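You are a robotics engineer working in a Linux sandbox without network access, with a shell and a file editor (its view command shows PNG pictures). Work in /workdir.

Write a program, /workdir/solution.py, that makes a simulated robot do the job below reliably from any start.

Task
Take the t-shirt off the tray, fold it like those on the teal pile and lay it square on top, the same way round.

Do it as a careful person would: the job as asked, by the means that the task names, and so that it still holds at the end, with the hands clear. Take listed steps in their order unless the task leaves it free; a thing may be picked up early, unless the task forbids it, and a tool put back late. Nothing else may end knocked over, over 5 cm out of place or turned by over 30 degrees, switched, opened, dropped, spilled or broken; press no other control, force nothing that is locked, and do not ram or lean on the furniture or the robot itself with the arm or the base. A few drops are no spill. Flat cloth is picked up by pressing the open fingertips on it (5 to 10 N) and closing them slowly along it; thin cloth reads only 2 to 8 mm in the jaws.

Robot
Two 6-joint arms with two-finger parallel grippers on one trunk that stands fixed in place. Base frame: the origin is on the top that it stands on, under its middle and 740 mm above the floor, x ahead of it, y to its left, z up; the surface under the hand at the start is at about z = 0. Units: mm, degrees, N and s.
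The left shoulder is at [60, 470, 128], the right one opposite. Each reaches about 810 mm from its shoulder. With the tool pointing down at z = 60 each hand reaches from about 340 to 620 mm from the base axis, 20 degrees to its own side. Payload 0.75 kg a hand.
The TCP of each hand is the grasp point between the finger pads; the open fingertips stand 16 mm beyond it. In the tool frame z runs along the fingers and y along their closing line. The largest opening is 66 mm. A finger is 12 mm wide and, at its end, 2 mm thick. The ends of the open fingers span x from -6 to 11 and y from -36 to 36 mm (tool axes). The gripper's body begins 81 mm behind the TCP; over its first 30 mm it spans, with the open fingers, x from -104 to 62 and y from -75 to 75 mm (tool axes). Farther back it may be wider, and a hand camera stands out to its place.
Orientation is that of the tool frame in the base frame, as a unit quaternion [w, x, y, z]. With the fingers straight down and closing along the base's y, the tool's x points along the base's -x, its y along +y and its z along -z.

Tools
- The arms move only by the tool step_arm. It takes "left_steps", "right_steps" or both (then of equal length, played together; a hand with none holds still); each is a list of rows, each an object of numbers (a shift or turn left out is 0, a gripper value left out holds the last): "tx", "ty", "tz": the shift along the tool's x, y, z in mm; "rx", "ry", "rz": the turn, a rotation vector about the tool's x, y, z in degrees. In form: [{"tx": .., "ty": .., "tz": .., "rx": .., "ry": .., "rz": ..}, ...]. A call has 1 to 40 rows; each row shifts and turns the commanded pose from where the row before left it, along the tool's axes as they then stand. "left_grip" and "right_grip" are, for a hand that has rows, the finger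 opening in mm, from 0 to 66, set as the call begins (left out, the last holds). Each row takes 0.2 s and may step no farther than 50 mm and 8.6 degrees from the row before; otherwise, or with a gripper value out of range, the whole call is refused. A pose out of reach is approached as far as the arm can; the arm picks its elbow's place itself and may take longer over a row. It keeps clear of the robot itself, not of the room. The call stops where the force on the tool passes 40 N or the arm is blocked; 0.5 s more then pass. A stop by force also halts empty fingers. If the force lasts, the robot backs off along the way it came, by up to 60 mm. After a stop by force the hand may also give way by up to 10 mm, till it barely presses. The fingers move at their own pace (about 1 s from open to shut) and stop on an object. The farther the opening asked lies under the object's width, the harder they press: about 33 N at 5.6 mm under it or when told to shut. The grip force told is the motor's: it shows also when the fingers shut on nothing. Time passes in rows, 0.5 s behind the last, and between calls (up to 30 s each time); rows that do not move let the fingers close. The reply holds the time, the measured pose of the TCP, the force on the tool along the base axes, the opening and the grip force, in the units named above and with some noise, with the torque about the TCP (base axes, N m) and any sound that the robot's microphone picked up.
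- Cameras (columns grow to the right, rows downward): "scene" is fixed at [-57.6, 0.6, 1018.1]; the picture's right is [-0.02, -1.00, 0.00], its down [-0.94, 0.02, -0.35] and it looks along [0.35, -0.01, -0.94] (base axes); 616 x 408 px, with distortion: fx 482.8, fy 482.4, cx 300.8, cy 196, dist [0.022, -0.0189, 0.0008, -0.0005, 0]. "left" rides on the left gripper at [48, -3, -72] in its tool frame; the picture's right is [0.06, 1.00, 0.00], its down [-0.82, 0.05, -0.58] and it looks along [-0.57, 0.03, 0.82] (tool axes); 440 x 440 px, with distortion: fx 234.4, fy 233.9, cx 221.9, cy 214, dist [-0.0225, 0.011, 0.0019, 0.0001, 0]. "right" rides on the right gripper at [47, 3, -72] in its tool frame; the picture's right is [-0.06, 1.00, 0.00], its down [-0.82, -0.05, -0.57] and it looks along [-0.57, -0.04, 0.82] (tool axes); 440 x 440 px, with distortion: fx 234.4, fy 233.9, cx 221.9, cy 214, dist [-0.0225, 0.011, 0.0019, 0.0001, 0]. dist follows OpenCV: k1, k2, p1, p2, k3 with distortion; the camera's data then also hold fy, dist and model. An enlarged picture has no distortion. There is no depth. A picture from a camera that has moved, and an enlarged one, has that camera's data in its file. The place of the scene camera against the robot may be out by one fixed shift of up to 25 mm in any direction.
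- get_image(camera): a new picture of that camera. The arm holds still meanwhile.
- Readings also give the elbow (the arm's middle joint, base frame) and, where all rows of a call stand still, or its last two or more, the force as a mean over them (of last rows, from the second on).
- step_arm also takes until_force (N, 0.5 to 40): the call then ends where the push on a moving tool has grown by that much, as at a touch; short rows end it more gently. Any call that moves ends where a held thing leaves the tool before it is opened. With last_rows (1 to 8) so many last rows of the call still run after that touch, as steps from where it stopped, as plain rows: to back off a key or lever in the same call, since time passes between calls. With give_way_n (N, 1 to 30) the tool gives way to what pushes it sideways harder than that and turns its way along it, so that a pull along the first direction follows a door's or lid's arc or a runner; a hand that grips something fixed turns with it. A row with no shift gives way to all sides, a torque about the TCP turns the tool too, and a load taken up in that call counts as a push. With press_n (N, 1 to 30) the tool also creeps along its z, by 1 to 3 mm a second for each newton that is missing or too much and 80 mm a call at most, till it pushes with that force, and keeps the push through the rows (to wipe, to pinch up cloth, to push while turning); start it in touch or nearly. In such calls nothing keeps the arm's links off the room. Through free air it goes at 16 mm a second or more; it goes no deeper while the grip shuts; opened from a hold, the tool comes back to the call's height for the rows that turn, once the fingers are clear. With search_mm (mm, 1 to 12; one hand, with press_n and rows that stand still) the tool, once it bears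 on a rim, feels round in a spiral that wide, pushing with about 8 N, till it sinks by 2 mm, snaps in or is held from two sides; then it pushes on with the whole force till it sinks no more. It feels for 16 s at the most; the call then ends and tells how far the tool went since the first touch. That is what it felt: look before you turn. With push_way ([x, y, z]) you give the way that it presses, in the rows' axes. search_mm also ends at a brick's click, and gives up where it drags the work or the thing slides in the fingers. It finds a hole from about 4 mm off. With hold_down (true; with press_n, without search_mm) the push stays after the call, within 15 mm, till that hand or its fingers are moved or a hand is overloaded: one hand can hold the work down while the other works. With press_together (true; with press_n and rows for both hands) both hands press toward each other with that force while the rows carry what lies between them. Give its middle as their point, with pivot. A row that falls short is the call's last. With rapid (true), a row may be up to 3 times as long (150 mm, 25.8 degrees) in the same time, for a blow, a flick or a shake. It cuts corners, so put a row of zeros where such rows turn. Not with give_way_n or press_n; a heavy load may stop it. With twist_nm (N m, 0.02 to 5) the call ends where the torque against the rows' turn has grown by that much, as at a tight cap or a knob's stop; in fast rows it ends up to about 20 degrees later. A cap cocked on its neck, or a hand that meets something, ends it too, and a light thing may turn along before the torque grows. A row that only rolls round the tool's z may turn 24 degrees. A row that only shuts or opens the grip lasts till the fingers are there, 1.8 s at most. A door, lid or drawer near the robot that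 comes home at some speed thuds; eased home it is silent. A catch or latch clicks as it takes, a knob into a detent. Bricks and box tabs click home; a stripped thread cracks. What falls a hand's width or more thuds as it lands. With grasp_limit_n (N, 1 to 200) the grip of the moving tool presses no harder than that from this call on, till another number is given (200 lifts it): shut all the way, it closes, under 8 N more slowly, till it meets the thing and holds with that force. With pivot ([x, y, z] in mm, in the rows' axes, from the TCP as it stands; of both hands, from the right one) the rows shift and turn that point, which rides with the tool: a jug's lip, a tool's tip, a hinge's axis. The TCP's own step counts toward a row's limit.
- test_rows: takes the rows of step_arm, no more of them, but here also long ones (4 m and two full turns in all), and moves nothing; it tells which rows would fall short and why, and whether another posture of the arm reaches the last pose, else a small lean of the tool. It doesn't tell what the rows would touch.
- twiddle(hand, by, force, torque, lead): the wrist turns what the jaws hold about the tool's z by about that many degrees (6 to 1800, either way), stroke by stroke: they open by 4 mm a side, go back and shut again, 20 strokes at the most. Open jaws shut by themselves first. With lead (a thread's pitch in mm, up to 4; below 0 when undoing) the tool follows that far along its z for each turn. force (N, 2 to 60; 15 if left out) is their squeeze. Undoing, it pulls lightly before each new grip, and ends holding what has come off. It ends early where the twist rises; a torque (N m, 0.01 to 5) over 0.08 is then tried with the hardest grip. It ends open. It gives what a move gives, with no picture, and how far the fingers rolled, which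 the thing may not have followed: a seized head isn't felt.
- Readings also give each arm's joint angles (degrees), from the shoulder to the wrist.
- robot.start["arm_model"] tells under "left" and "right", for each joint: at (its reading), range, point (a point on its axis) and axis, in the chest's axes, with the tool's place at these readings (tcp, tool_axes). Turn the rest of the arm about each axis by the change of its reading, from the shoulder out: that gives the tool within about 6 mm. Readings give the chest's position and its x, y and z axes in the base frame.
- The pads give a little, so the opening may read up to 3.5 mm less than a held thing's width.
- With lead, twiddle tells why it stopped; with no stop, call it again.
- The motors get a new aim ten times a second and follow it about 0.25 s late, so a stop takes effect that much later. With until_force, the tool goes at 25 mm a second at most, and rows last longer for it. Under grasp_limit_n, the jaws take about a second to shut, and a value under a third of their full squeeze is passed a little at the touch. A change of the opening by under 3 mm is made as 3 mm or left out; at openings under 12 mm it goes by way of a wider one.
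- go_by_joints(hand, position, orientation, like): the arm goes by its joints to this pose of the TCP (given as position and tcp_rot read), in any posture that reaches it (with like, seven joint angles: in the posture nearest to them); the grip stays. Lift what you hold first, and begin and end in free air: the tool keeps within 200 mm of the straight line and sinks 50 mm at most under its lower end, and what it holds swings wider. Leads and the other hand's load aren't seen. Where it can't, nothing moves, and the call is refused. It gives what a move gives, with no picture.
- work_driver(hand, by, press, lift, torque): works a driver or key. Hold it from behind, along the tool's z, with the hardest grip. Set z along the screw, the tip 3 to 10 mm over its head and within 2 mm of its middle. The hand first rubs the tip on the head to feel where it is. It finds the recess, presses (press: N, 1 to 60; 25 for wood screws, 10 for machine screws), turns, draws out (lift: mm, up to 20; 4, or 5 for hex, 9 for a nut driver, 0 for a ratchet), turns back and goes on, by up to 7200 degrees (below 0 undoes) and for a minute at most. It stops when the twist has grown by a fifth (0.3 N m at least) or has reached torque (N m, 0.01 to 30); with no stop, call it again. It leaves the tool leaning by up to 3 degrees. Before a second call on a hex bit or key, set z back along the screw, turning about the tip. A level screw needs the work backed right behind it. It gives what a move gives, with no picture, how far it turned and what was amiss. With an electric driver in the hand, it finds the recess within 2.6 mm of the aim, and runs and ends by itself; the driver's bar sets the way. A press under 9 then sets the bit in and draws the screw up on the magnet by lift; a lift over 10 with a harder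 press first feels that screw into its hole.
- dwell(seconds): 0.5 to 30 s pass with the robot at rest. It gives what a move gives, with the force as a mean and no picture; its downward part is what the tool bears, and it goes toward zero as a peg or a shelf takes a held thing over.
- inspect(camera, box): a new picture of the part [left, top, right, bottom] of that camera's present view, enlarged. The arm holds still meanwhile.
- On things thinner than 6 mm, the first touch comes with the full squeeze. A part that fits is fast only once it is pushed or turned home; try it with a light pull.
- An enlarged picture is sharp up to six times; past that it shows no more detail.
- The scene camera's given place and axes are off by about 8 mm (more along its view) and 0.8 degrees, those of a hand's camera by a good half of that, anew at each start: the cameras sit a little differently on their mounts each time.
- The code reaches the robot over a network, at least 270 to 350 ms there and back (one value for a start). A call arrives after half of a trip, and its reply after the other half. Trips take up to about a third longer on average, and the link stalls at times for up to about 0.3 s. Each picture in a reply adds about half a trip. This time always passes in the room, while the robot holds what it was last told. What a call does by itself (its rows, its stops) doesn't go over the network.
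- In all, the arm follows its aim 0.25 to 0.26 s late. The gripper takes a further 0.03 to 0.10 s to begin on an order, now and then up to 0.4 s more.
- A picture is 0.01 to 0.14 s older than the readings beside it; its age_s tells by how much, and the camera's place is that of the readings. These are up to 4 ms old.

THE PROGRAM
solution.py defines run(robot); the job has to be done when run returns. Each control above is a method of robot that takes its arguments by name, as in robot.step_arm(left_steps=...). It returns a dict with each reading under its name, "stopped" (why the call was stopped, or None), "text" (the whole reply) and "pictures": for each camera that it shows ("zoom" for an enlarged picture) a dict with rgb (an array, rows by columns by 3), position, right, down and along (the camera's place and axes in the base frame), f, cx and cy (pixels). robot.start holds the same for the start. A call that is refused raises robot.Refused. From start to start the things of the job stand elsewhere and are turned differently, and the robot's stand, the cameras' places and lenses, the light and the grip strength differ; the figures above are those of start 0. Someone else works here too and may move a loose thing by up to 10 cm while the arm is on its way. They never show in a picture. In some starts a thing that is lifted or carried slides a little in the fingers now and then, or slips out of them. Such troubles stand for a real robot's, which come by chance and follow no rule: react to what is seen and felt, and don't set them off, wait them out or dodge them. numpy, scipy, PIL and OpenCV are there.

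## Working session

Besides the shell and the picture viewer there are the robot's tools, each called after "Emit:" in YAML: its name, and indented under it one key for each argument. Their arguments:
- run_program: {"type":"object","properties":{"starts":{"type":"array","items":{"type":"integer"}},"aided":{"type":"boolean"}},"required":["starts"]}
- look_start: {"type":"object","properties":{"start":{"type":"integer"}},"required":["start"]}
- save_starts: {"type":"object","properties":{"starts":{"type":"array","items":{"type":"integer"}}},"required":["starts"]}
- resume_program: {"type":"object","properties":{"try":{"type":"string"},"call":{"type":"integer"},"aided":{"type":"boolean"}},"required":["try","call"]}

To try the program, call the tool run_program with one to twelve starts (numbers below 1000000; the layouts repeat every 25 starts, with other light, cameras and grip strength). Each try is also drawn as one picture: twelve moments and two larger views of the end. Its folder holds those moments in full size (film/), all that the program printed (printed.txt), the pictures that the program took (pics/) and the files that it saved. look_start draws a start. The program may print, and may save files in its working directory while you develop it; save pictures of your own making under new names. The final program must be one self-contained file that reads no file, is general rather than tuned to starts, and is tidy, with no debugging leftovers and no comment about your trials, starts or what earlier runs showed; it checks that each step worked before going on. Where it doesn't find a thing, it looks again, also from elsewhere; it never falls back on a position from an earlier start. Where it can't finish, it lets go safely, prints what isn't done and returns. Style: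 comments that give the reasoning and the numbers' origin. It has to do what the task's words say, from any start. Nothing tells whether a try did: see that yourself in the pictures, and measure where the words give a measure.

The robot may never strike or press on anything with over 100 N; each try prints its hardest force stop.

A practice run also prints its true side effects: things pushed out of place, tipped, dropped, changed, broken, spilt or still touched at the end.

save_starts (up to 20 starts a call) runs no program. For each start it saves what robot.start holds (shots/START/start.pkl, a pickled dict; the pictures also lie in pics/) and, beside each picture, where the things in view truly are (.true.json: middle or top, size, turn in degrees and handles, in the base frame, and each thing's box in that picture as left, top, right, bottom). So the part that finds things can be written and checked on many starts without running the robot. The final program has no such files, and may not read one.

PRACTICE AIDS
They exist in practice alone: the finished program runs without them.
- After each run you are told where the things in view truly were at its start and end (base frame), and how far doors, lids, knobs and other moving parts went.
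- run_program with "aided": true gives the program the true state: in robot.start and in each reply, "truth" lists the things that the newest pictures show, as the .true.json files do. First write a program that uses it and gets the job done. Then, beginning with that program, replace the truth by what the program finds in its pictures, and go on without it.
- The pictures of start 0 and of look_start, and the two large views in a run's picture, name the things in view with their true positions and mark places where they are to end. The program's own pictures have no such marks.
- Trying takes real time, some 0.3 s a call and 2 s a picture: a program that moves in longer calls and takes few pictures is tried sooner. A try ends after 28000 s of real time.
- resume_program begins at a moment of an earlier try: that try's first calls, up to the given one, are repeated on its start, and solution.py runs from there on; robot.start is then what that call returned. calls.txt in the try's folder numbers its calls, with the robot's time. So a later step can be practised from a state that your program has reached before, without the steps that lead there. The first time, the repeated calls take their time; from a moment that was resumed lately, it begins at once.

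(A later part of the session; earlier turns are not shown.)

View /workdir/v.png

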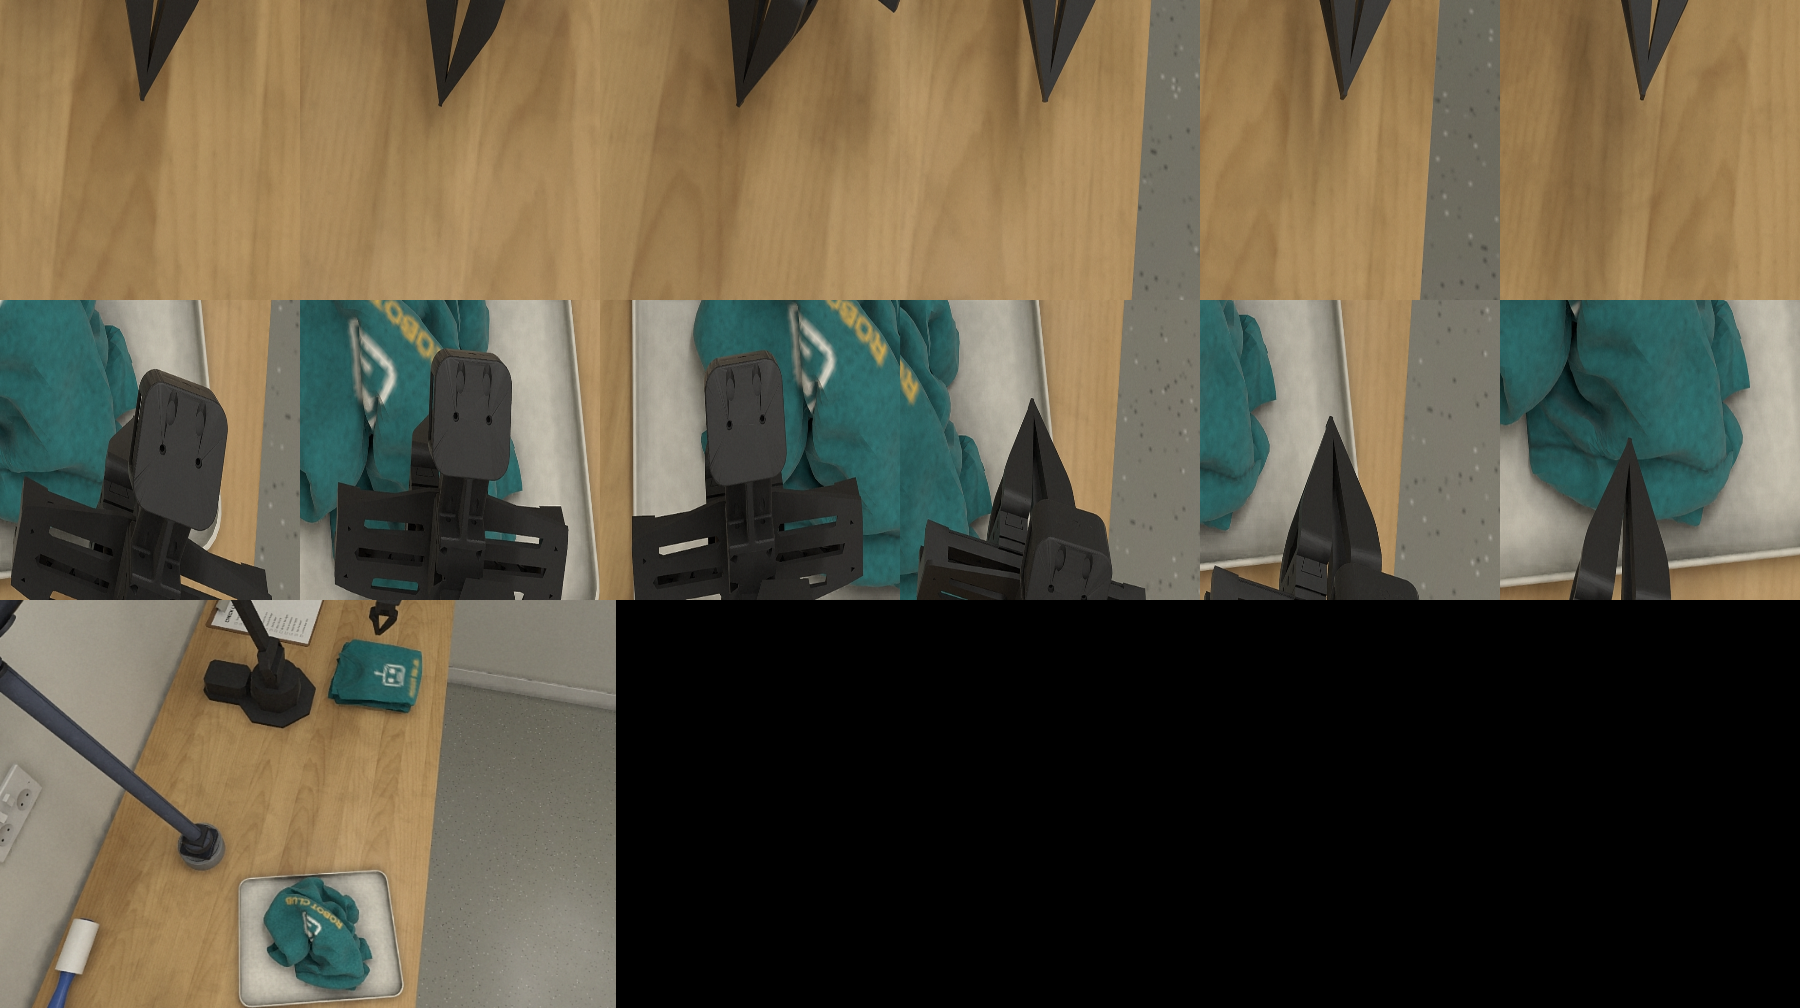

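```bash
cd /workdir; cat dev/part1.py
```

```text
"""Takes the T-shirt off the tray, folds it like those on the pile and lays it square on top of them.

1. Line up the scene camera and both arms, which read some degrees off, by looking at the fingertips.
2. Lift the shirt off the tray and slide the tray aside: a flat shirt needs all the table that both hands reach.
3. Shake the shirt out until it lies face down, with its collar away from the robot.
4. Turn both sides in and bring the hem up to the shoulders.
5. Slide the pile to where both hands reach it and lay the shirt on it, print up and collar toward the robot.
6. Slide the pile and the tray back to where they stood.

Each step is checked by the finger gap or in a picture; a fold that is not neat is shaken out and made again.
Units are mm, degrees and N in the base frame, in which the table top is z = 0 and its far edge x = 525.
"""
import cv2
import numpy as np
from scipy import ndimage
from scipy.optimize import least_squares, minimize
from scipy.spatial import cKDTree
from scipy.spatial.transform import Rotation

HANDS = ("left", "right")
SIDE = {"left": 1.0, "right": -1.0}
OTHER = {"left": "right", "right": "left"}
UP = np.array([0.0, 0.0, 1.0])

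# The robot's data sheet and arm model. TIP is the middle of the fingertips in the tool frame.
SHOULDER = {"left": np.array([60.0, 470.0, 128.0]), "right": np.array([60.0, -470.0, 128.0])}
UPPER_ARM, FOREARM, WRIST_TO_TCP = 306.0, 300.0, 200.0
TIP = np.array([2.5, 0.0, 16.0])

# The shirt's measures when flat: u runs from the shoulders to the hem, v from the middle to one side.
LENGTH, HALF_WIDTH = 503.0, 175.0
SLEEVE_TIP = (112, 268)
HALF_OUTLINE = [(13, 0, "collar"), (11, 30, "collar"), (0, 58, "collar"), (14, 77, "shoulder"), (53, 175, "sleeve"),
                (*SLEEVE_TIP, "sleeve"), (215, 207, "sleeve"), (206, 180, "armpit"), (270, 179, "waist"),
                (LENGTH - 130, 176, "hip"), (LENGTH, 174, "hem"), (LENGTH, 0, None)]
SLEEVE, BOTTOM = ("shoulder", "sleeve", "armpit"), ("hip", "hem")
NECK_TO_LOGO, LOGO_TO_LETTERS = 133.0, 57.0

# The measures of the folded shirts on the pile; their neck lies 13 mm inside the near edge.
PILE_SIZE, PILE_TOP = np.array([244.0, 215.0]), 41.0
PILE_LENGTH, PILE_WIDTH = PILE_SIZE
PILE_NECK = 13 - PILE_LENGTH / 2

# The shirt is worked on this far to the right, which leaves room for the pile on its left.
MIDDLE = -55.0

# Robot time after which a lesser fold is accepted, and after which no more is tried: the job has to end in time.
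LENIENT_AFTER, GIVE_UP_AFTER = 2200.0, 3200.0


class Trouble(Exception):
    """A step did not work."""


# Measuring a picture that doesn't show what it should ends in a ValueError (an empty selection).
FAULTS = (Trouble, ValueError)
def note(*what): pass  #D
def show(name, view, *marks, **more): pass  #D


# ---------------------------------------------------------------- geometry

def unit(v):
    v = np.asarray(v, float)
    return v / max(np.linalg.norm(v), 1e-9)


def dist(a, b):
    return float(np.linalg.norm(np.asarray(a, float) - b))


def heading(v):
    return float(np.degrees(np.arctan2(v[1], v[0])))


def way(angle):
    return np.array([np.cos(np.radians(angle)), np.sin(np.radians(angle))])


def wrap(angle, period=360.0):
    return (angle + period / 2) % period - period / 2


def at(xy, z):
    return np.array([xy[0], xy[1], z], float)


def turn(vector):
    return Rotation.from_rotvec(vector).as_matrix()


def degrees_between(rot, other):
    return np.degrees(Rotation.from_matrix(rot.T @ other).magnitude())


class Frame:
    """Axes u and v on the table."""

    def __init__(self, origin, angle):
        self.origin, self.angle = np.asarray(origin, float), angle
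        self.axes = np.array([way(angle), way(angle + 90)])

    def xy(self, *uv):
        return self.origin + np.asarray(uv if len(uv) == 2 else uv[0], float) @ self.axes

    def uv(self, xy):
        return (np.asarray(xy, float) - self.origin) @ self.axes.T


def extent(uv, axis, where, band=8):
    """Least and greatest value along one axis, within a band across the other."""
    values = uv[np.abs(uv[:, 1 - axis] - where) < band, axis]
    if not len(values):
        raise Trouble("the shirt is not where it should lie")
    return np.array([values.min(), values.max()])


# ---------------------------------------------------------------- arms

def tool(yaw, tilt=0.0, forward=0.0):
    """Fingers down and closing across yaw; their tips then swing by tilt toward yaw and by forward toward +x."""
    rot = turn(UP * np.radians(yaw)) @ turn([0, -np.radians(tilt), 0]) @ np.diag([-1.0, 1.0, -1.0])
    return turn([0, -np.radians(forward), 0]) @ rot


def pair(x, y, z, half, tilt=25.0, forward=0.0, yaw=90.0):
    """Both hands side by side and leaning apart, so that their bodies and cameras clear each other."""
    return {h: ([x, y + SIDE[h] * half, z], tool(-SIDE[h] * yaw, tilt, forward)) for h in HANDS}


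def spread(x, z, forward=0.0, half=240.0):
    """Both hands upright and as far apart as sleeve tips that are held just short of taut."""
    return pair(x, 0, z, half, 0, forward, 65)


def posture(hand, tcp, rot):
    """Distance from shoulder to wrist, bend of the wrist and the six joint axes, with the elbow up."""
    wrist = tcp - WRIST_TO_TCP * rot[:, 2]
    span = wrist - SHOULDER[hand]
    stretch = np.linalg.norm(span)
    out = unit(span * [1, 1, 0])
    d = min(stretch, UPPER_ARM + FOREARM - 0.1)
    rise = np.arctan2(span[2], span @ out) + np.arccos((UPPER_ARM**2 + d * d - FOREARM**2) / (2 * UPPER_ARM * d))
    elbow = SHOULDER[hand] + UPPER_ARM * (np.cos(rise) * out + np.sin(rise) * UP)
    fore, across = unit(wrist - elbow), np.cross(UP, out)
    axes = [(SHOULDER[hand], UP), (SHOULDER[hand], across), (elbow, across),
            (wrist, fore), (wrist, unit(np.cross(fore, rot[:, 2]))), (wrist, rot[:, 2])]
    return stretch, np.degrees(np.arccos(np.clip(fore @ rot[:, 2], -1, 1))), axes


def offset_pose(hand, tcp, rot, offsets):
    """The tool's pose after small turns (radians) of the six joints."""
    axes = posture(hand, tcp, rot)[2]
    shift = sum(o * np.cross(axis, tcp - point) for o, (point, axis) in zip(offsets, axes))
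    return tcp + shift, turn(sum(o * axis for o, (_, axis) in zip(offsets, axes))) @ rot


def reaches(hand, tip, rot, most_bend=118.0):
    """True while the elbow stays bent (588 of 606 mm) and the wrist short of its end (126 degrees)."""
    stretch, bend, _ = posture(hand, tip - rot @ TIP, rot)
    return stretch < 588 and bend < most_bend


def leaned(hand, tip, rot, most_bend):
    """The orientation, with the fingers pointed outward by as little as the reach demands."""
    axis = -np.cross(UP, unit((tip - SHOULDER[hand]) * [1, 1, 0]))
    for coarse in np.arange(0.0, 100.0, 2.0):
        if reaches(hand, tip, turn(axis * np.radians(coarse)) @ rot, most_bend):
            rots = [turn(axis * np.radians(lean)) @ rot for lean in np.arange(max(coarse - 1.75, 0), coarse + 0.1, 0.25)]
            return next(r for r in rots if reaches(hand, tip, r, most_bend))
    raise Trouble(f"the {hand} hand can't reach {np.round(tip)}")


def pinch_pose(hand, xy, yaw, least_tilt=0.0):
    """Level fingertips that close across yaw, or as near to that as the reach allows; None if out of reach."""
    out = heading(np.asarray(xy, float) - SHOULDER[hand][:2])
    off = wrap(yaw - out, 180)
    for share in np.linspace(1, 0, 11):
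        for tilt in np.arange(least_tilt, 43, 3.0):
            rot = tool(out + off * share, tilt)
            if reaches(hand, at(xy, 70), rot):
                return rot
    return None


def on_table(hand, xy):
    """The spot, kept inside the table's far edge and so far from the camera pole at the origin that the hand clears it."""
    own_side = SIDE[hand] * xy[1]
    return np.array([np.clip(xy[0], 98 if own_side < 10 else 88 if own_side < 130 else 50, 512), xy[1]])


# ---------------------------------------------------------------- pictures

def project(cam, points):
    p = np.asarray(points, float) - cam["position"]
    depth = np.maximum(p @ cam["along"], 1.0)
    x, y = p @ cam["right"] / depth, p @ cam["down"] / depth
    if "dist" in cam:
        k1, k2, p1, p2, k3 = cam["dist"]
        r2 = np.minimum(x * x + y * y, 4.0)
        g = 1 + k1 * r2 + k2 * r2**2 + k3 * r2**3
        x, y = x * g + 2 * p1 * x * y + p2 * (r2 + 2 * x * x), y * g + p1 * (r2 + 2 * y * y) + 2 * p2 * x * y
    return np.stack([cam["f"] * x + cam["cx"], cam.get("fy", cam["f"]) * y + cam["cy"]], -1)


def shifted(cam, error):
    """The camera moved by error[:3] and turned by error[3:6] (radians)."""
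    rot = turn(error[3:6])
    return dict(cam, position=cam["position"] + error[:3], **{k: rot @ cam[k] for k in ("right", "down", "along")})


def largest(mask):
    labels, count = ndimage.label(mask)
    return labels == 1 + np.argmax(np.bincount(labels.ravel())[1:]) if count else mask


def solid(mask):
    """The largest patch of cloth, without specks and without the holes that its print leaves."""
    mask = ndimage.binary_closing(ndimage.binary_opening(mask, np.ones((3, 3))), np.ones((5, 5)))
    mask = ndimage.binary_fill_holes(largest(mask))
    if mask.sum() < 3000:
        raise Trouble("no teal cloth is in sight")
    return mask


def fingertip_pixel(cam, tcp, rot):
    """The end of the shut fingers: the farthest point of the one dark, colourless patch."""
    image = cv2.GaussianBlur(cam["rgb"], (0, 0), 1.0).astype(float)
    high, low = image.max(2), image.min(2)
    dark = (high < 0.5 * np.percentile(high, 75)) & (high - low < 0.38 * high + 3)
    dark = largest(ndimage.binary_opening(dark, np.ones((3, 3))))
    if dark.sum() < 500:
        return None
    pixels = np.argwhere(dark)[:, ::-1].astype(float)
    along = pixels @ unit(project(cam, tcp + 16 * rot[:, 2]) - project(cam, tcp - 20 * rot[:, 2]))
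    return pixels[along > along.max() - 2].mean(0)


class View:
    """Pictures redrawn from straight above on a level plane, one pixel to the millimetre.

    Later pictures only fill in what earlier ones miss. Colours are told by ratios, which brightness leaves alone.
    """

    def __init__(self, cams, z, xs, ys):
        self.cams, self.x0, self.y0 = cams, xs[1], ys[1]
        self.x, self.y = np.meshgrid(np.arange(xs[1], xs[0], -1.0), np.arange(ys[1], ys[0], -1.0), indexing="ij")
        grid = np.stack([self.x, self.y, np.full_like(self.x, z)], -1)
        self.rgb = np.zeros(grid.shape, np.float32)
        self.seen = np.zeros(self.x.shape, bool)
        for cam in cams:
            col, row = np.moveaxis(project(cam, grid), 2, 0).astype(np.float32)
            rows, cols = cam["rgb"].shape[:2]
            new = (col > 1) & (col < cols - 2) & (row > 1) & (row < rows - 2) & ~self.seen
            self.rgb[new] = cv2.remap(cam["rgb"], col, row, cv2.INTER_LINEAR)[new] * cam.get("gain", 1)
            self.seen |= new
        self.soft = cv2.GaussianBlur(self.rgb, (0, 0), 1.2) + 0.01
        r, g, b = np.moveaxis(self.soft, 2, 0)
        self.teal = (g > 1.25 * r) & (b > 1.15 * r) & self.seen

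    def hidden_side(self):
        """The side on which cloth runs out of the pictures, if it does."""
        cut = self.y[self.teal & ndimage.binary_dilation(~self.seen, iterations=3)]
        if np.sum(cut > -120) > 30 or self.teal.sum() < 5000:
            return "left"
        return "right" if len(cut) > 30 else None

    def grain(self):
        """The picture's fine pattern, with its contrast evened out."""
        def blur(image, sigma):
            weight = cv2.GaussianBlur(self.seen * 1.0, (0, 0), sigma) + 1e-6
            return cv2.GaussianBlur(image * self.seen, (0, 0), sigma) / weight

        light = np.log(self.rgb[..., 0].astype(float) + 5)
        detail = blur(light, 2.5) - blur(light, 12)
        return self.seen * detail / np.sqrt(blur(detail**2, 25) + 1e-5)

    def xy(self, pixels):
        pixels = np.asarray(pixels, float)
        return np.stack([self.x0 - pixels[..., 1], self.y0 - pixels[..., 0]], -1)

    def px(self, xy):
        xy = np.asarray(xy, float)
        return np.stack([self.y0 - xy[..., 1], self.x0 - xy[..., 0]], -1)

    def points(self, mask):
        return np.stack([self.x[mask], self.y[mask]], -1)

    def near(self, xy, radius):
        return np.hypot(self.x - xy[0], self.y - xy[1]) < radius

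    def outline(self, mask):
        found = cv2.findContours(mask.astype(np.uint8), cv2.RETR_EXTERNAL, cv2.CHAIN_APPROX_NONE)[0]
        return self.xy(max(found, key=len)[:, 0])

    def rectangle(self, mask):
        """Frame of the smallest rectangle round a patch, u pointing away from the robot, with size, box and outline."""
        box = self.xy(cv2.boxPoints(cv2.minAreaRect(cv2.findNonZero(mask.astype(np.uint8)))))
        a, b = sorted((box[1] - box[0], box[2] - box[1]), key=lambda edge: abs(edge[1]))
        frame = Frame(box.mean(0), wrap(heading(a), 180))
        frame.size, frame.box, frame.outline = np.linalg.norm([a, b], axis=1), box, self.outline(mask)
        return frame

    def printed(self, mask):
        """White and yellow ink within the cloth: both hold far more red than teal does."""
        red, green = self.soft[..., 0], self.soft[..., 1]
        return ndimage.binary_erosion(mask, iterations=8) & (red > 0.8 * green) & (red > 1.8 * np.median(red[mask]))

    def inside(self, mask, point, margin):
        """The spot nearest to a point that lies a margin inside the patch."""
        depth = ndimage.distance_transform_edt(mask)
        points = self.points(depth >= min(margin, depth.max()))
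        return points[np.argmin(np.linalg.norm(points - point, axis=1))]

    def far_end(self, mask, direction):
        """A pinch 16 mm inside the patch's farthest corner in a direction, and the heading from there into the patch."""
        points = self.points(mask)
        along = points @ direction
        end = points[along > along.max() - 4]
        end = end[np.argmin(np.linalg.norm(end - end.mean(0), axis=1))]
        inward = unit(points[np.linalg.norm(points - end, axis=1) < 45].mean(0) - end)
        return end + 16 * inward, heading(inward)


def aligned(cam, scene):
    """A hand camera's picture, turned until the wood grain in it falls on that in the scene picture.

    A hand is up to 6 degrees off its reading, which would shift what it sees on the table by centimetres.
    """
    area = (-100, 660), (cam["position"][1] - 520, cam["position"][1] + 520)
    own, known = View([cam], 0, *area), View([scene], 0, *area)
    shared = ndimage.binary_erosion(own.seen & known.seen, iterations=8) & (known.x > 40) & (known.x < 535)
    if shared.sum() < 8000:
        return cam
    every = slice(None, None, shared.sum() // 3000)
    points = known.points(shared)[every]
    rays = np.c_[points, np.zeros(len(points))] - cam["position"]
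    target, grain = known.grain()[shared][every], own.grain()

    def mismatch(degrees):
        back = rays @ turn(np.radians(degrees))
        pixels = own.px(cam["position"][:2] - back[:, :2] * cam["position"][2] / back[:, 2:])
< truncated lines 344-432 >
...ne(chords.sum(1))
        good = (bow < 7) & (skew < 22) & (np.sum(outward * self.normals[corner], 1) > 0) & (outward[:, 0] > 0.3)
        if not good.any():
            return None
        best = np.argmin(np.where(good, bow, np.inf))
        return self.points[corner[best]], unit(outward[best])

    def agreement(self, points, normals, width):
        """For each point, 0 to 1: how well it lies on the outline and faces the same way; and its nearest outline point."""
        gaps, nearest = self.tree.query(points, distance_upper_bound=3 * width)
        nearest = np.minimum(nearest, len(self.points) - 1)
        facing = np.sum(normals * self.normals[nearest], -1)
        return np.exp(-0.5 * (gaps / width) ** 2) * np.clip((facing - 0.8) / 0.15, 0, 1), nearest

    def refine(self, frame, points, normals, width):
        """One least-squares step that slides and turns the pattern onto the outline."""
        placed = frame.xy(points)
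        weight, nearest = self.agreement(placed, normals @ frame.axes, width)
        centre, across = placed.mean(0), self.normals[nearest]
        arm = placed - centre
        rows = np.c_[across, (arm[:, 0] * across[:, 1] - arm[:, 1] * across[:, 0]) / 100]
        miss = np.sum((self.points[nearest] - placed) * across, 1)
        step = np.linalg.solve(rows.T @ (rows * weight[:, None]) + 0.2 * np.eye(3), rows.T @ (miss * weight))
        spin = step[2] / 100
        return Frame(centre + step[:2] + turn(UP * spin)[:2, :2] @ (frame.origin - centre), frame.angle + np.degrees(spin))

    def fit(self, parts, side=None):
        """The shirt's frame that best lays these parts of the pattern on the outline; its score is the share that fits.

        Cloth edges wave by about 8 mm. Candidates come from laying 14 pattern points on every outline point in turn.
        """
        chosen = np.isin(PARTS, parts) & ((SIDES == side) | (side is None))
        points, normals = POINTS[chosen], NORMALS[chosen]
        penalty = 3 if parts == BOTTOM else 0
        z, n = points @ [1, 1j], normals @ [1, 1j]
        anchors = np.linspace(0, len(z) - 1, 14).astype(int)
        spin = (self.normals[::4] @ [1, 1j])[:, None] / n[anchors]
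        shift = ((self.points[::4] @ [1, 1j])[:, None] - spin * z[anchors]).reshape(-1, 1)
        spin = spin.reshape(-1, 1)
        scores = self.agreement(plane(spin * z[::3] + shift), plane(spin * n[::3]), 12)[0].mean(1)
        scores -= penalty * stray(plane((self.points[::12] @ [1, 1j] - shift) / spin), 25)
        found = []
        for k in np.argsort(-scores)[:40]:
            frame = Frame(plane(shift[k, 0]), np.angle(spin[k, 0], deg=True))
            for width in (16, 16, 12, 12, 8, 8, 8):
                frame = self.refine(frame, points, normals, width)
            frame.side = side
            frame.score = (self.agreement(frame.xy(points), normals @ frame.axes, 8)[0].mean()
                           - penalty * stray(frame.uv(self.points), 15))
            found.append(frame)
        return max(found, key=lambda frame: frame.score)


def measure_laid(points):
    """Frame of a shirt that lies with its collar away from the robot, with the measures that tell how flat it is."""
    xs = np.arange(140, 331, 10)
    slope, y = np.polyfit(xs, [extent(points, 1, x, 2).mean() for x in xs], 1)
    shirt = Frame([560, y + slope * 560], heading([-1, -slope]))
    uv = shirt.uv(points)
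    # The collar hangs over the table's edge, so u = 0 is reckoned from the sloping shoulder seams.
    seam_u, seam_v, _ = zip(*HALF_OUTLINE[3:5])
    shoulders = [np.mean([extent(uv, 0, s * v, 2)[0] - np.interp(v, seam_v, seam_u) for v in (100, 120, 140)]) for s in (1, -1)]
    shirt = Frame(shirt.xy(np.mean(shoulders), 0), shirt.angle)
    uv = shirt.uv(points)
    shirt.hem = np.array([extent(uv, 0, v)[1] for v in (-140, 0, 140)])
    shirt.width = min(np.ptp(extent(uv, 1, u)) for u in (250, 300, 350, 400, 440))
    shirt.sleeve = min(extent(uv, 1, 115, 55) * [-1, 1])
    shirt.skew = abs(shoulders[0] - shoulders[1])
    note("laid", shirt.origin, round(shirt.angle, 1), shirt.hem, round(shirt.width), round(shirt.sleeve), round(shirt.skew))  #D
    return shirt


def ready_to_fold(shirt, slack):
    """In its place, and of nearly full length and width: any crease or tucked sleeve makes it smaller than the pattern."""
    in_place = abs(wrap(shirt.angle - 180)) < 5 and abs(shirt.origin[0] - 557) < 18 and abs(shirt.origin[1] - MIDDLE) < 35
    return (in_place and shirt.hem.min() > LENGTH - 48 - slack and np.ptp(shirt.hem) < 22 + slack and shirt.skew < 14 + slack
            and shirt.width > 2 * HALF_WIDTH - 17 - slack and shirt.sleeve > HALF_WIDTH + 30 - slack)


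# ---------------------------------------------------------------- moving and looking

class Rig:
    """Moves the fingertips in the base frame, with the errors of joints and scene camera taken out."""

    def __init__(self, robot):
        self.robot, self.now = robot, robot.start
        self.scene = robot.start["pictures"]["scene"]
        self.scene_error = np.zeros(6)
        self.offsets = {h: np.zeros(6) for h in HANDS}
        # aim: the TCP's commanded pose, as the robot counts it; goal: the true pose of the fingertips that it stands for.
        self.aim, self.goal = {}, {}
        self.adopt(HANDS)

    def call(self, name, **arguments):
        try:
            reply = getattr(self.robot, name)(**arguments)
        except self.robot.Refused as refusal:
            raise Trouble(str(refusal)) from refusal
        if "left_position" in reply:
            self.now = reply
        return reply

    def read(self, hand):
        w, x, y, z = self.now[hand + "_tcp_rot"]
        return np.array(self.now[hand + "_position"], float), Rotation.from_quat([x, y, z, w]).as_matrix()

    def where(self, hand):
        tcp, rot = offset_pose(hand, *self.read(hand), self.offsets[hand])
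        return tcp + rot @ TIP, rot

    def adopt(self, hands):
        """Go on from the measured pose, as is needed after a stop or a press."""
        for h in hands:
            self.aim[h], self.goal[h] = self.read(h), self.where(h)

    def tip(self, hand):
        return self.goal[hand][0].copy()

    def above(self, hands, z):
        """A leg straight up to a height, for hands that are lower."""
        return {h: (at(self.tip(h), max(self.tip(h)[2], z)), None) for h in hands}

    def between(self, hand, start, end, share):
        """The pose to command a share of the way from one fingertip pose to another."""
        tip = start[0] + (end[0] - start[0]) * share
        rot = start[1] @ turn(Rotation.from_matrix(start[1].T @ end[1]).as_rotvec() * share)
        # A wrist that truly bends less than it reads comes to its end sooner.
        rot = leaned(hand, tip, rot, min(118, 120 + np.degrees(self.offsets[hand][4])))
        return offset_pose(hand, tip - rot @ TIP, rot, -self.offsets[hand])

    def plan(self, legs, step):
        """Poses to command, evenly spaced by at most a step and 7.5 degrees, and the fingertip poses at the end."""
        hands = [h for h in HANDS if any(h in leg for leg in legs)]
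        last, path, shares = dict(self.goal), [], np.linspace(0, 1, 21)
        for leg in legs:
            ends = {}
            for h in hands:
                tip, rot = leg.get(h, last[h])
                ends[h] = np.array(tip, float), last[h][1] if rot is None else rot
            samples = [{h: self.between(h, last[h], ends[h], share) for h in hands} for share in shares]
            costs = [max(max(dist(a[h][0], b[h][0]) / leg.get("step", step), degrees_between(a[h][1], b[h][1]) / 7.5)
                         for h in hands) + 1e-6 for a, b in zip(samples, samples[1:])]
            spent = np.cumsum([0] + costs)
            count = max(leg.get("rows", 1), int(np.ceil(spent[-1] - 1e-3)))
            for share in np.interp(np.linspace(0, spent[-1], count + 1)[1:], spent, shares):
                path.append({h: self.between(h, last[h], ends[h], share) for h in hands})
            last.update(ends)
        return path, last

    def move(self, *legs, grip=None, step=45.0, **options):
        """Runs straight legs. A leg maps hands to (fingertip place, orientation or None) and may set "rows" and "step"."""
        grip = grip or {}
        path, ends = self.plan([{h: self.goal[h] for h in grip} | legs[0], *legs[1:]], step)
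        rows, aim = {h: [] for h in path[0]}, dict(self.aim)
        for poses in path:
            # A row may step 50 mm and 8.6 degrees at most.
            parts = max(int(np.ceil(max(dist(aim[h][0], p) / 49.5, degrees_between(aim[h][1], r) / 8.5, 0.1)))
                        for h, (p, r) in poses.items())
            for h, (p, r) in poses.items():
                here, rot = aim[h]
                spin = Rotation.from_matrix(rot.T @ r).as_rotvec() / parts
                for _ in range(parts):
                    values = np.r_[rot.T @ (p - here) / parts, np.degrees(spin)]
                    rows[h].append(dict(zip(("tx", "ty", "tz", "rx", "ry", "rz"), map(float, values))))
                    rot = rot @ turn(spin)
                aim[h] = p, r
        for first in range(0, max(map(len, rows.values())), 40):
            reply = self.call("step_arm", **{h + "_steps": r[first:first + 40] for h, r in rows.items()},
                              **{h + "_grip": float(g) for h, g in grip.items()}, **options)
            if reply["stopped"] or "out of reach" in reply["text"]:
                self.adopt(rows)
                raise Trouble(reply["stopped"] or "an arm fell short of its way")
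        self.aim, self.goal = aim, ends

    def park(self, hands=HANDS, **options):
        """Up, then out to the sides, where the hands don't hide the table from the scene camera."""
        self.move(self.above(hands, 130), {h: ([300, SIDE[h] * 540, 240], tool(0)) for h in hands}, **options)

    def zoom(self, points):
        """An enlarged scene picture of the box round some points, or None if they are out of view."""
        uv = project(shifted(self.scene, self.scene_error), points)
        size = self.scene["rgb"].shape[1::-1]
        low, high = np.clip(uv.min(0), 0, size), np.clip(uv.max(0), 0, size)
        if (high - low).min() < 20:
            return None
        return self.call("inspect", camera="scene", box=[int(v) for v in (*low, *high)])["pictures"]["zoom"]

    def hand_picture(self, hand):
        """The hand's picture at its true pose, cut off above the fingers."""
        cam = self.call("get_image", camera=hand)["pictures"][hand]
        tcp, rot = self.read(hand)
        clear = int(project(cam, tcp + rot @ TIP)[1]) - 24
        true_tcp, true_rot = offset_pose(hand, tcp, rot, self.offsets[hand])
        fix = true_rot @ rot.T
        return dict(cam, rgb=cam["rgb"][:clear], position=true_tcp + fix @ (cam["position"] - tcp),
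                    **{k: fix @ cam[k] for k in ("right", "down", "along")})

    def lookout(self, hand, y):
        """Three hand pictures that together span the table's depth."""
        scene = shifted(self.call("get_image", camera="scene")["pictures"]["scene"], self.scene_error)
        cams = []
        for x, tilt in ((170, 0), (215, 14), (290, 24)):
            self.move({hand: ([x, y, 325], tool(0, tilt))}, {"rows": 2}, grip={hand: 66})
            cams.append(aligned(self.hand_picture(hand), scene))
        self.park([hand])
        return cams

    def look(self, xs=(-20, 640), ys=(-400, 470), z=4.0, tiles=1, spare=HANDS):
        """A view of part of the table. Where the scene camera misses cloth, a spare hand looks as well."""
        cuts = np.linspace(*ys, tiles + 1)
        cams = [self.zoom([[x, y, z] for x in xs for y in part]) for part in zip(cuts, cuts[1:])]
        view = View([shifted(cam, self.scene_error) for cam in cams if cam], z, xs, ys)
        hidden = view.hidden_side()
        if hidden in spare:
            return View(view.cams + self.lookout(hidden, SIDE[hidden] * 210), z, xs, ys)
        if spare and view.teal.sum() < 5000:
            return View(view.cams + self.lookout(spare[0], SIDE[spare[0]] * 40), z, xs, ys)
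        return view

    def in_view(self, point):
        uv = project(self.scene, point)
        return bool(np.all(uv > 22) and np.all(uv < np.array(self.scene["rgb"].shape[1::-1]) - 22))

    def sight_fingertips(self, hand):
        """Shows the shut fingers to the scene camera at several heights and tilts; yields what each picture tells."""
        for x, y, z, tilt, yaw in ((400, 300, 40, 45, 90), (330, 150, 40, 45, 100), (230, 180, 40, 45, 110),
                                   (430, 120, 90, 70, 90), (440, 300, 100, 70, 90), (330, 250, 200, 70, 90)):
            # A spot out of view moves inward; on the tray's side the hand stays well above the heap.
            spots = [np.array([x, SIDE[hand] * v, z if hand == "left" and v >= 120 else max(z, 150)]) for v in range(y, -60, -30)]
            spot = next(filter(self.in_view, spots), None)
            if spot is None:
                continue
            self.move(self.above([hand], spot[2]), {hand: (spot, tool(-SIDE[hand] * yaw, tilt))}, {"rows": 1}, grip={hand: 0})
            tcp, rot = self.read(hand)
            tip = tcp + rot @ TIP
            cam = self.zoom([tip + [a, b, 0] for a in (-60, 60) for b in (-60, 60)])
            pixel = fingertip_pixel(cam, tcp, rot) if cam else None
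            if pixel is not None:
                lever = np.array([np.cross(axis, tip - point) for point, axis in posture(hand, tcp, rot)[2]]).T
                yield cam, tip, lever, pixel
        self.park([hand], grip={hand: 50})

    def calibrate(self):
        """Fits the scene camera's pose and the joints' offsets to the sightings, each held to its stated spread."""
        seen = [(i, *sighting) for i, hand in enumerate(HANDS) for sighting in self.sight_fingertips(hand)]
        spread = np.r_[[15.0] * 3, np.radians([0.6] * 3 + [0.5, 0.5, 0.5, 2, 2, 2] * 2)]

        def misses(errors):
            return np.array([(project(shifted(cam, errors), tip + lever @ errors[6 + 6 * i:12 + 6 * i]) - pixel)
                             * dist(tip, cam["position"]) / cam["f"] for i, cam, tip, lever, pixel in seen])

        while len(seen) >= 5:
            errors = least_squares(lambda e: np.r_[misses(e).ravel(), e / spread], np.zeros(18), x_scale=spread,
                                   loss="soft_l1", f_scale=2.0).x
            left_over = np.hypot(*misses(errors).T)
            if left_over.max() < 4:
                self.scene_error, self.offsets = errors[:6], {"left": errors[6:12], "right": errors[12:]}
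                self.goal = {h: self.where(h) for h in HANDS}
                note("calibration", left_over.round(1), errors[:3], np.degrees(errors[3:]))  #D
                return
            del seen[np.argmax(left_over)]
        raise Trouble("the scene camera does not see the fingertips")
```

```bash
cd /workdir; sed -n 340,436p dev/part1.py
```

```text
    def mismatch(degrees):
        back = rays @ turn(np.radians(degrees))
        pixels = own.px(cam["position"][:2] - back[:, :2] * cam["position"][2] / back[:, 2:])
        likeness = np.mean(target * ndimage.map_coordinates(grain, pixels.T[::-1], order=1))
        return 0.002 * np.sum(np.square(degrees)) - likeness

    steps = np.arange(-6, 6.1, 0.6)
    guess = np.array(min(((a, b, c) for a in steps for b in steps for c in steps[2:-2:2]), key=mismatch))
    fit = minimize(mismatch, guess, method="Nelder-Mead",
                   options={"initial_simplex": guess + 0.4 * np.eye(4, 3), "xatol": 0.02})
    gain = np.median(known.rgb[shared]) / np.median(own.rgb[shared])
    return dict(shifted(cam, np.r_[0, 0, 0, np.radians(fit.x)]) if fit.fun < -0.2 else cam, gain=gain)


def footprint(cams, top, beyond):
    """The rectangle that a pile covers, left of y = beyond. Seen aslant, only that is teal both at its foot and at its top."""
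    area = (90, 560), (beyond, 840)
    high, low = View(cams, top - 8, *area), View(cams, 8, *area)
    found = high.rectangle(solid(high.teal & low.teal))
    show("footprint", high, lines=[found.box]); note("footprint", found.origin, round(found.angle, 1), found.size)  #D
    return found


def find_print(view, frame):
    """Where the print puts the neck in a frame, the lettering's slant, and its distance beyond the logo (0 if hidden)."""
    cloth = solid(view.teal)
    ink = view.printed(cloth)
    # White and teal hold as much blue as green, yellow a third less; the teal shows the camera's colour cast.
    blue = view.soft[..., 2] / view.soft[..., 1]
    yellow = blue < 0.87 * np.median(blue[cloth])
    logo = frame.uv(view.points(ink & ~yellow & largest(ndimage.binary_dilation(ink & ~yellow, iterations=7))))
    letters = frame.uv(view.points(ink & yellow))
    if len(logo) < 700:
        raise Trouble("the print does not show")
    note("print", len(logo), len(letters))  #D
    slant = spacing = 0.0
    if len(letters) > 200 and np.ptp(letters[:, 1]) > 70:
        slant = -np.degrees(np.arctan(np.polyfit(letters[:, 1], letters[:, 0], 1)[0]))
        spacing = letters[:, 0].mean() - logo[:, 0].mean()
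    return logo.mean(0) - NECK_TO_LOGO * way(slant), slant, spacing


# ---------------------------------------------------------------- the shirt's shape

def pattern():
    """Points every 8 mm along the flat shirt's outline: their places, outward normals, parts and sides."""
    rows = []
    for (u0, v0, name), (u1, v1, _) in zip(HALF_OUTLINE, HALF_OUTLINE[1:]):
        a, b = np.array([u0, v0]), np.array([u1, v1])
        count = round(dist(a, b) / 8)
        du, dv = unit(b - a)
        for share in (np.arange(count) + 0.5) / count:
            for side in (1, -1):
                rows.append(((a + (b - a) * share) * [1, side], np.array([-dv, du * side]), name, side))
    return [np.array(column) for column in zip(*rows)]


POINTS, NORMALS, PARTS, SIDES = pattern()


def plane(numbers):
    return np.stack([numbers.real, numbers.imag], -1)


def stray(uv, margin):
    """Share of an outline that lies beside or beyond the pattern's hem end, where a true hem has no cloth."""
    u, v = uv[..., 0], np.abs(uv[..., 1])
    return np.mean((u > LENGTH + margin) | (u > LENGTH - 150) & (v > HALF_WIDTH + margin), -1)


class Outline:
    """The edge of the shirt as it lies, in which parts of the pattern are looked for."""

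    def __init__(self, view, mask):
        raw = view.outline(mask)
        self.points = ndimage.gaussian_filter1d(raw, 2, axis=0, mode="wrap")
        tangent = ndimage.gaussian_filter1d(raw, 4, axis=0, order=1, mode="wrap")
        normals = tangent[:, ::-1] * [1, -1] / np.maximum(np.linalg.norm(tangent, axis=1, keepdims=True), 1e-6)
        self.normals = normals * np.sign(np.sum(normals * (raw - raw.mean(0))))
        self.tree = cKDTree(self.points)

    def hem_corner(self):
        """Place and outward direction of a far, square corner whose straight legs (155 mm) are too long for a sleeve's."""
        length = np.r_[0, np.cumsum(np.linalg.norm(np.diff(self.points, axis=0), axis=1))]
        here, offsets = np.arange(0, length[-1], 3.0), np.linspace(15, 155, 15)
        index = np.searchsorted(length, (here[:, None, None] + np.array([offsets, -offsets])) % length[-1])
        legs, corner = self.points[index] @ [1, 1j], np.searchsorted(length, here)
        chords = legs[..., -1] - legs[..., 0]
        chords /= np.maximum(np.abs(chords), 1e-6)
        bow = np.abs(((legs - legs[..., :1]) / (chords[..., None] + 1e-9)).imag).max((1, 2))
        skew = np.abs(90 - np.abs(np.angle(chords[:, 0] * chords[:, 1].conj(), deg=True)))
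        outward = -plane(chords.sum(1))
        good = (bow < 7) & (skew < 22) & (np.sum(outward * self.normals[corner], 1) > 0) & (outward[:, 0] > 0.3)
        if not good.any():
            return None
        best = np.argmin(np.where(good, bow, np.inf))
        return self.points[corner[best]], unit(outward[best])
```

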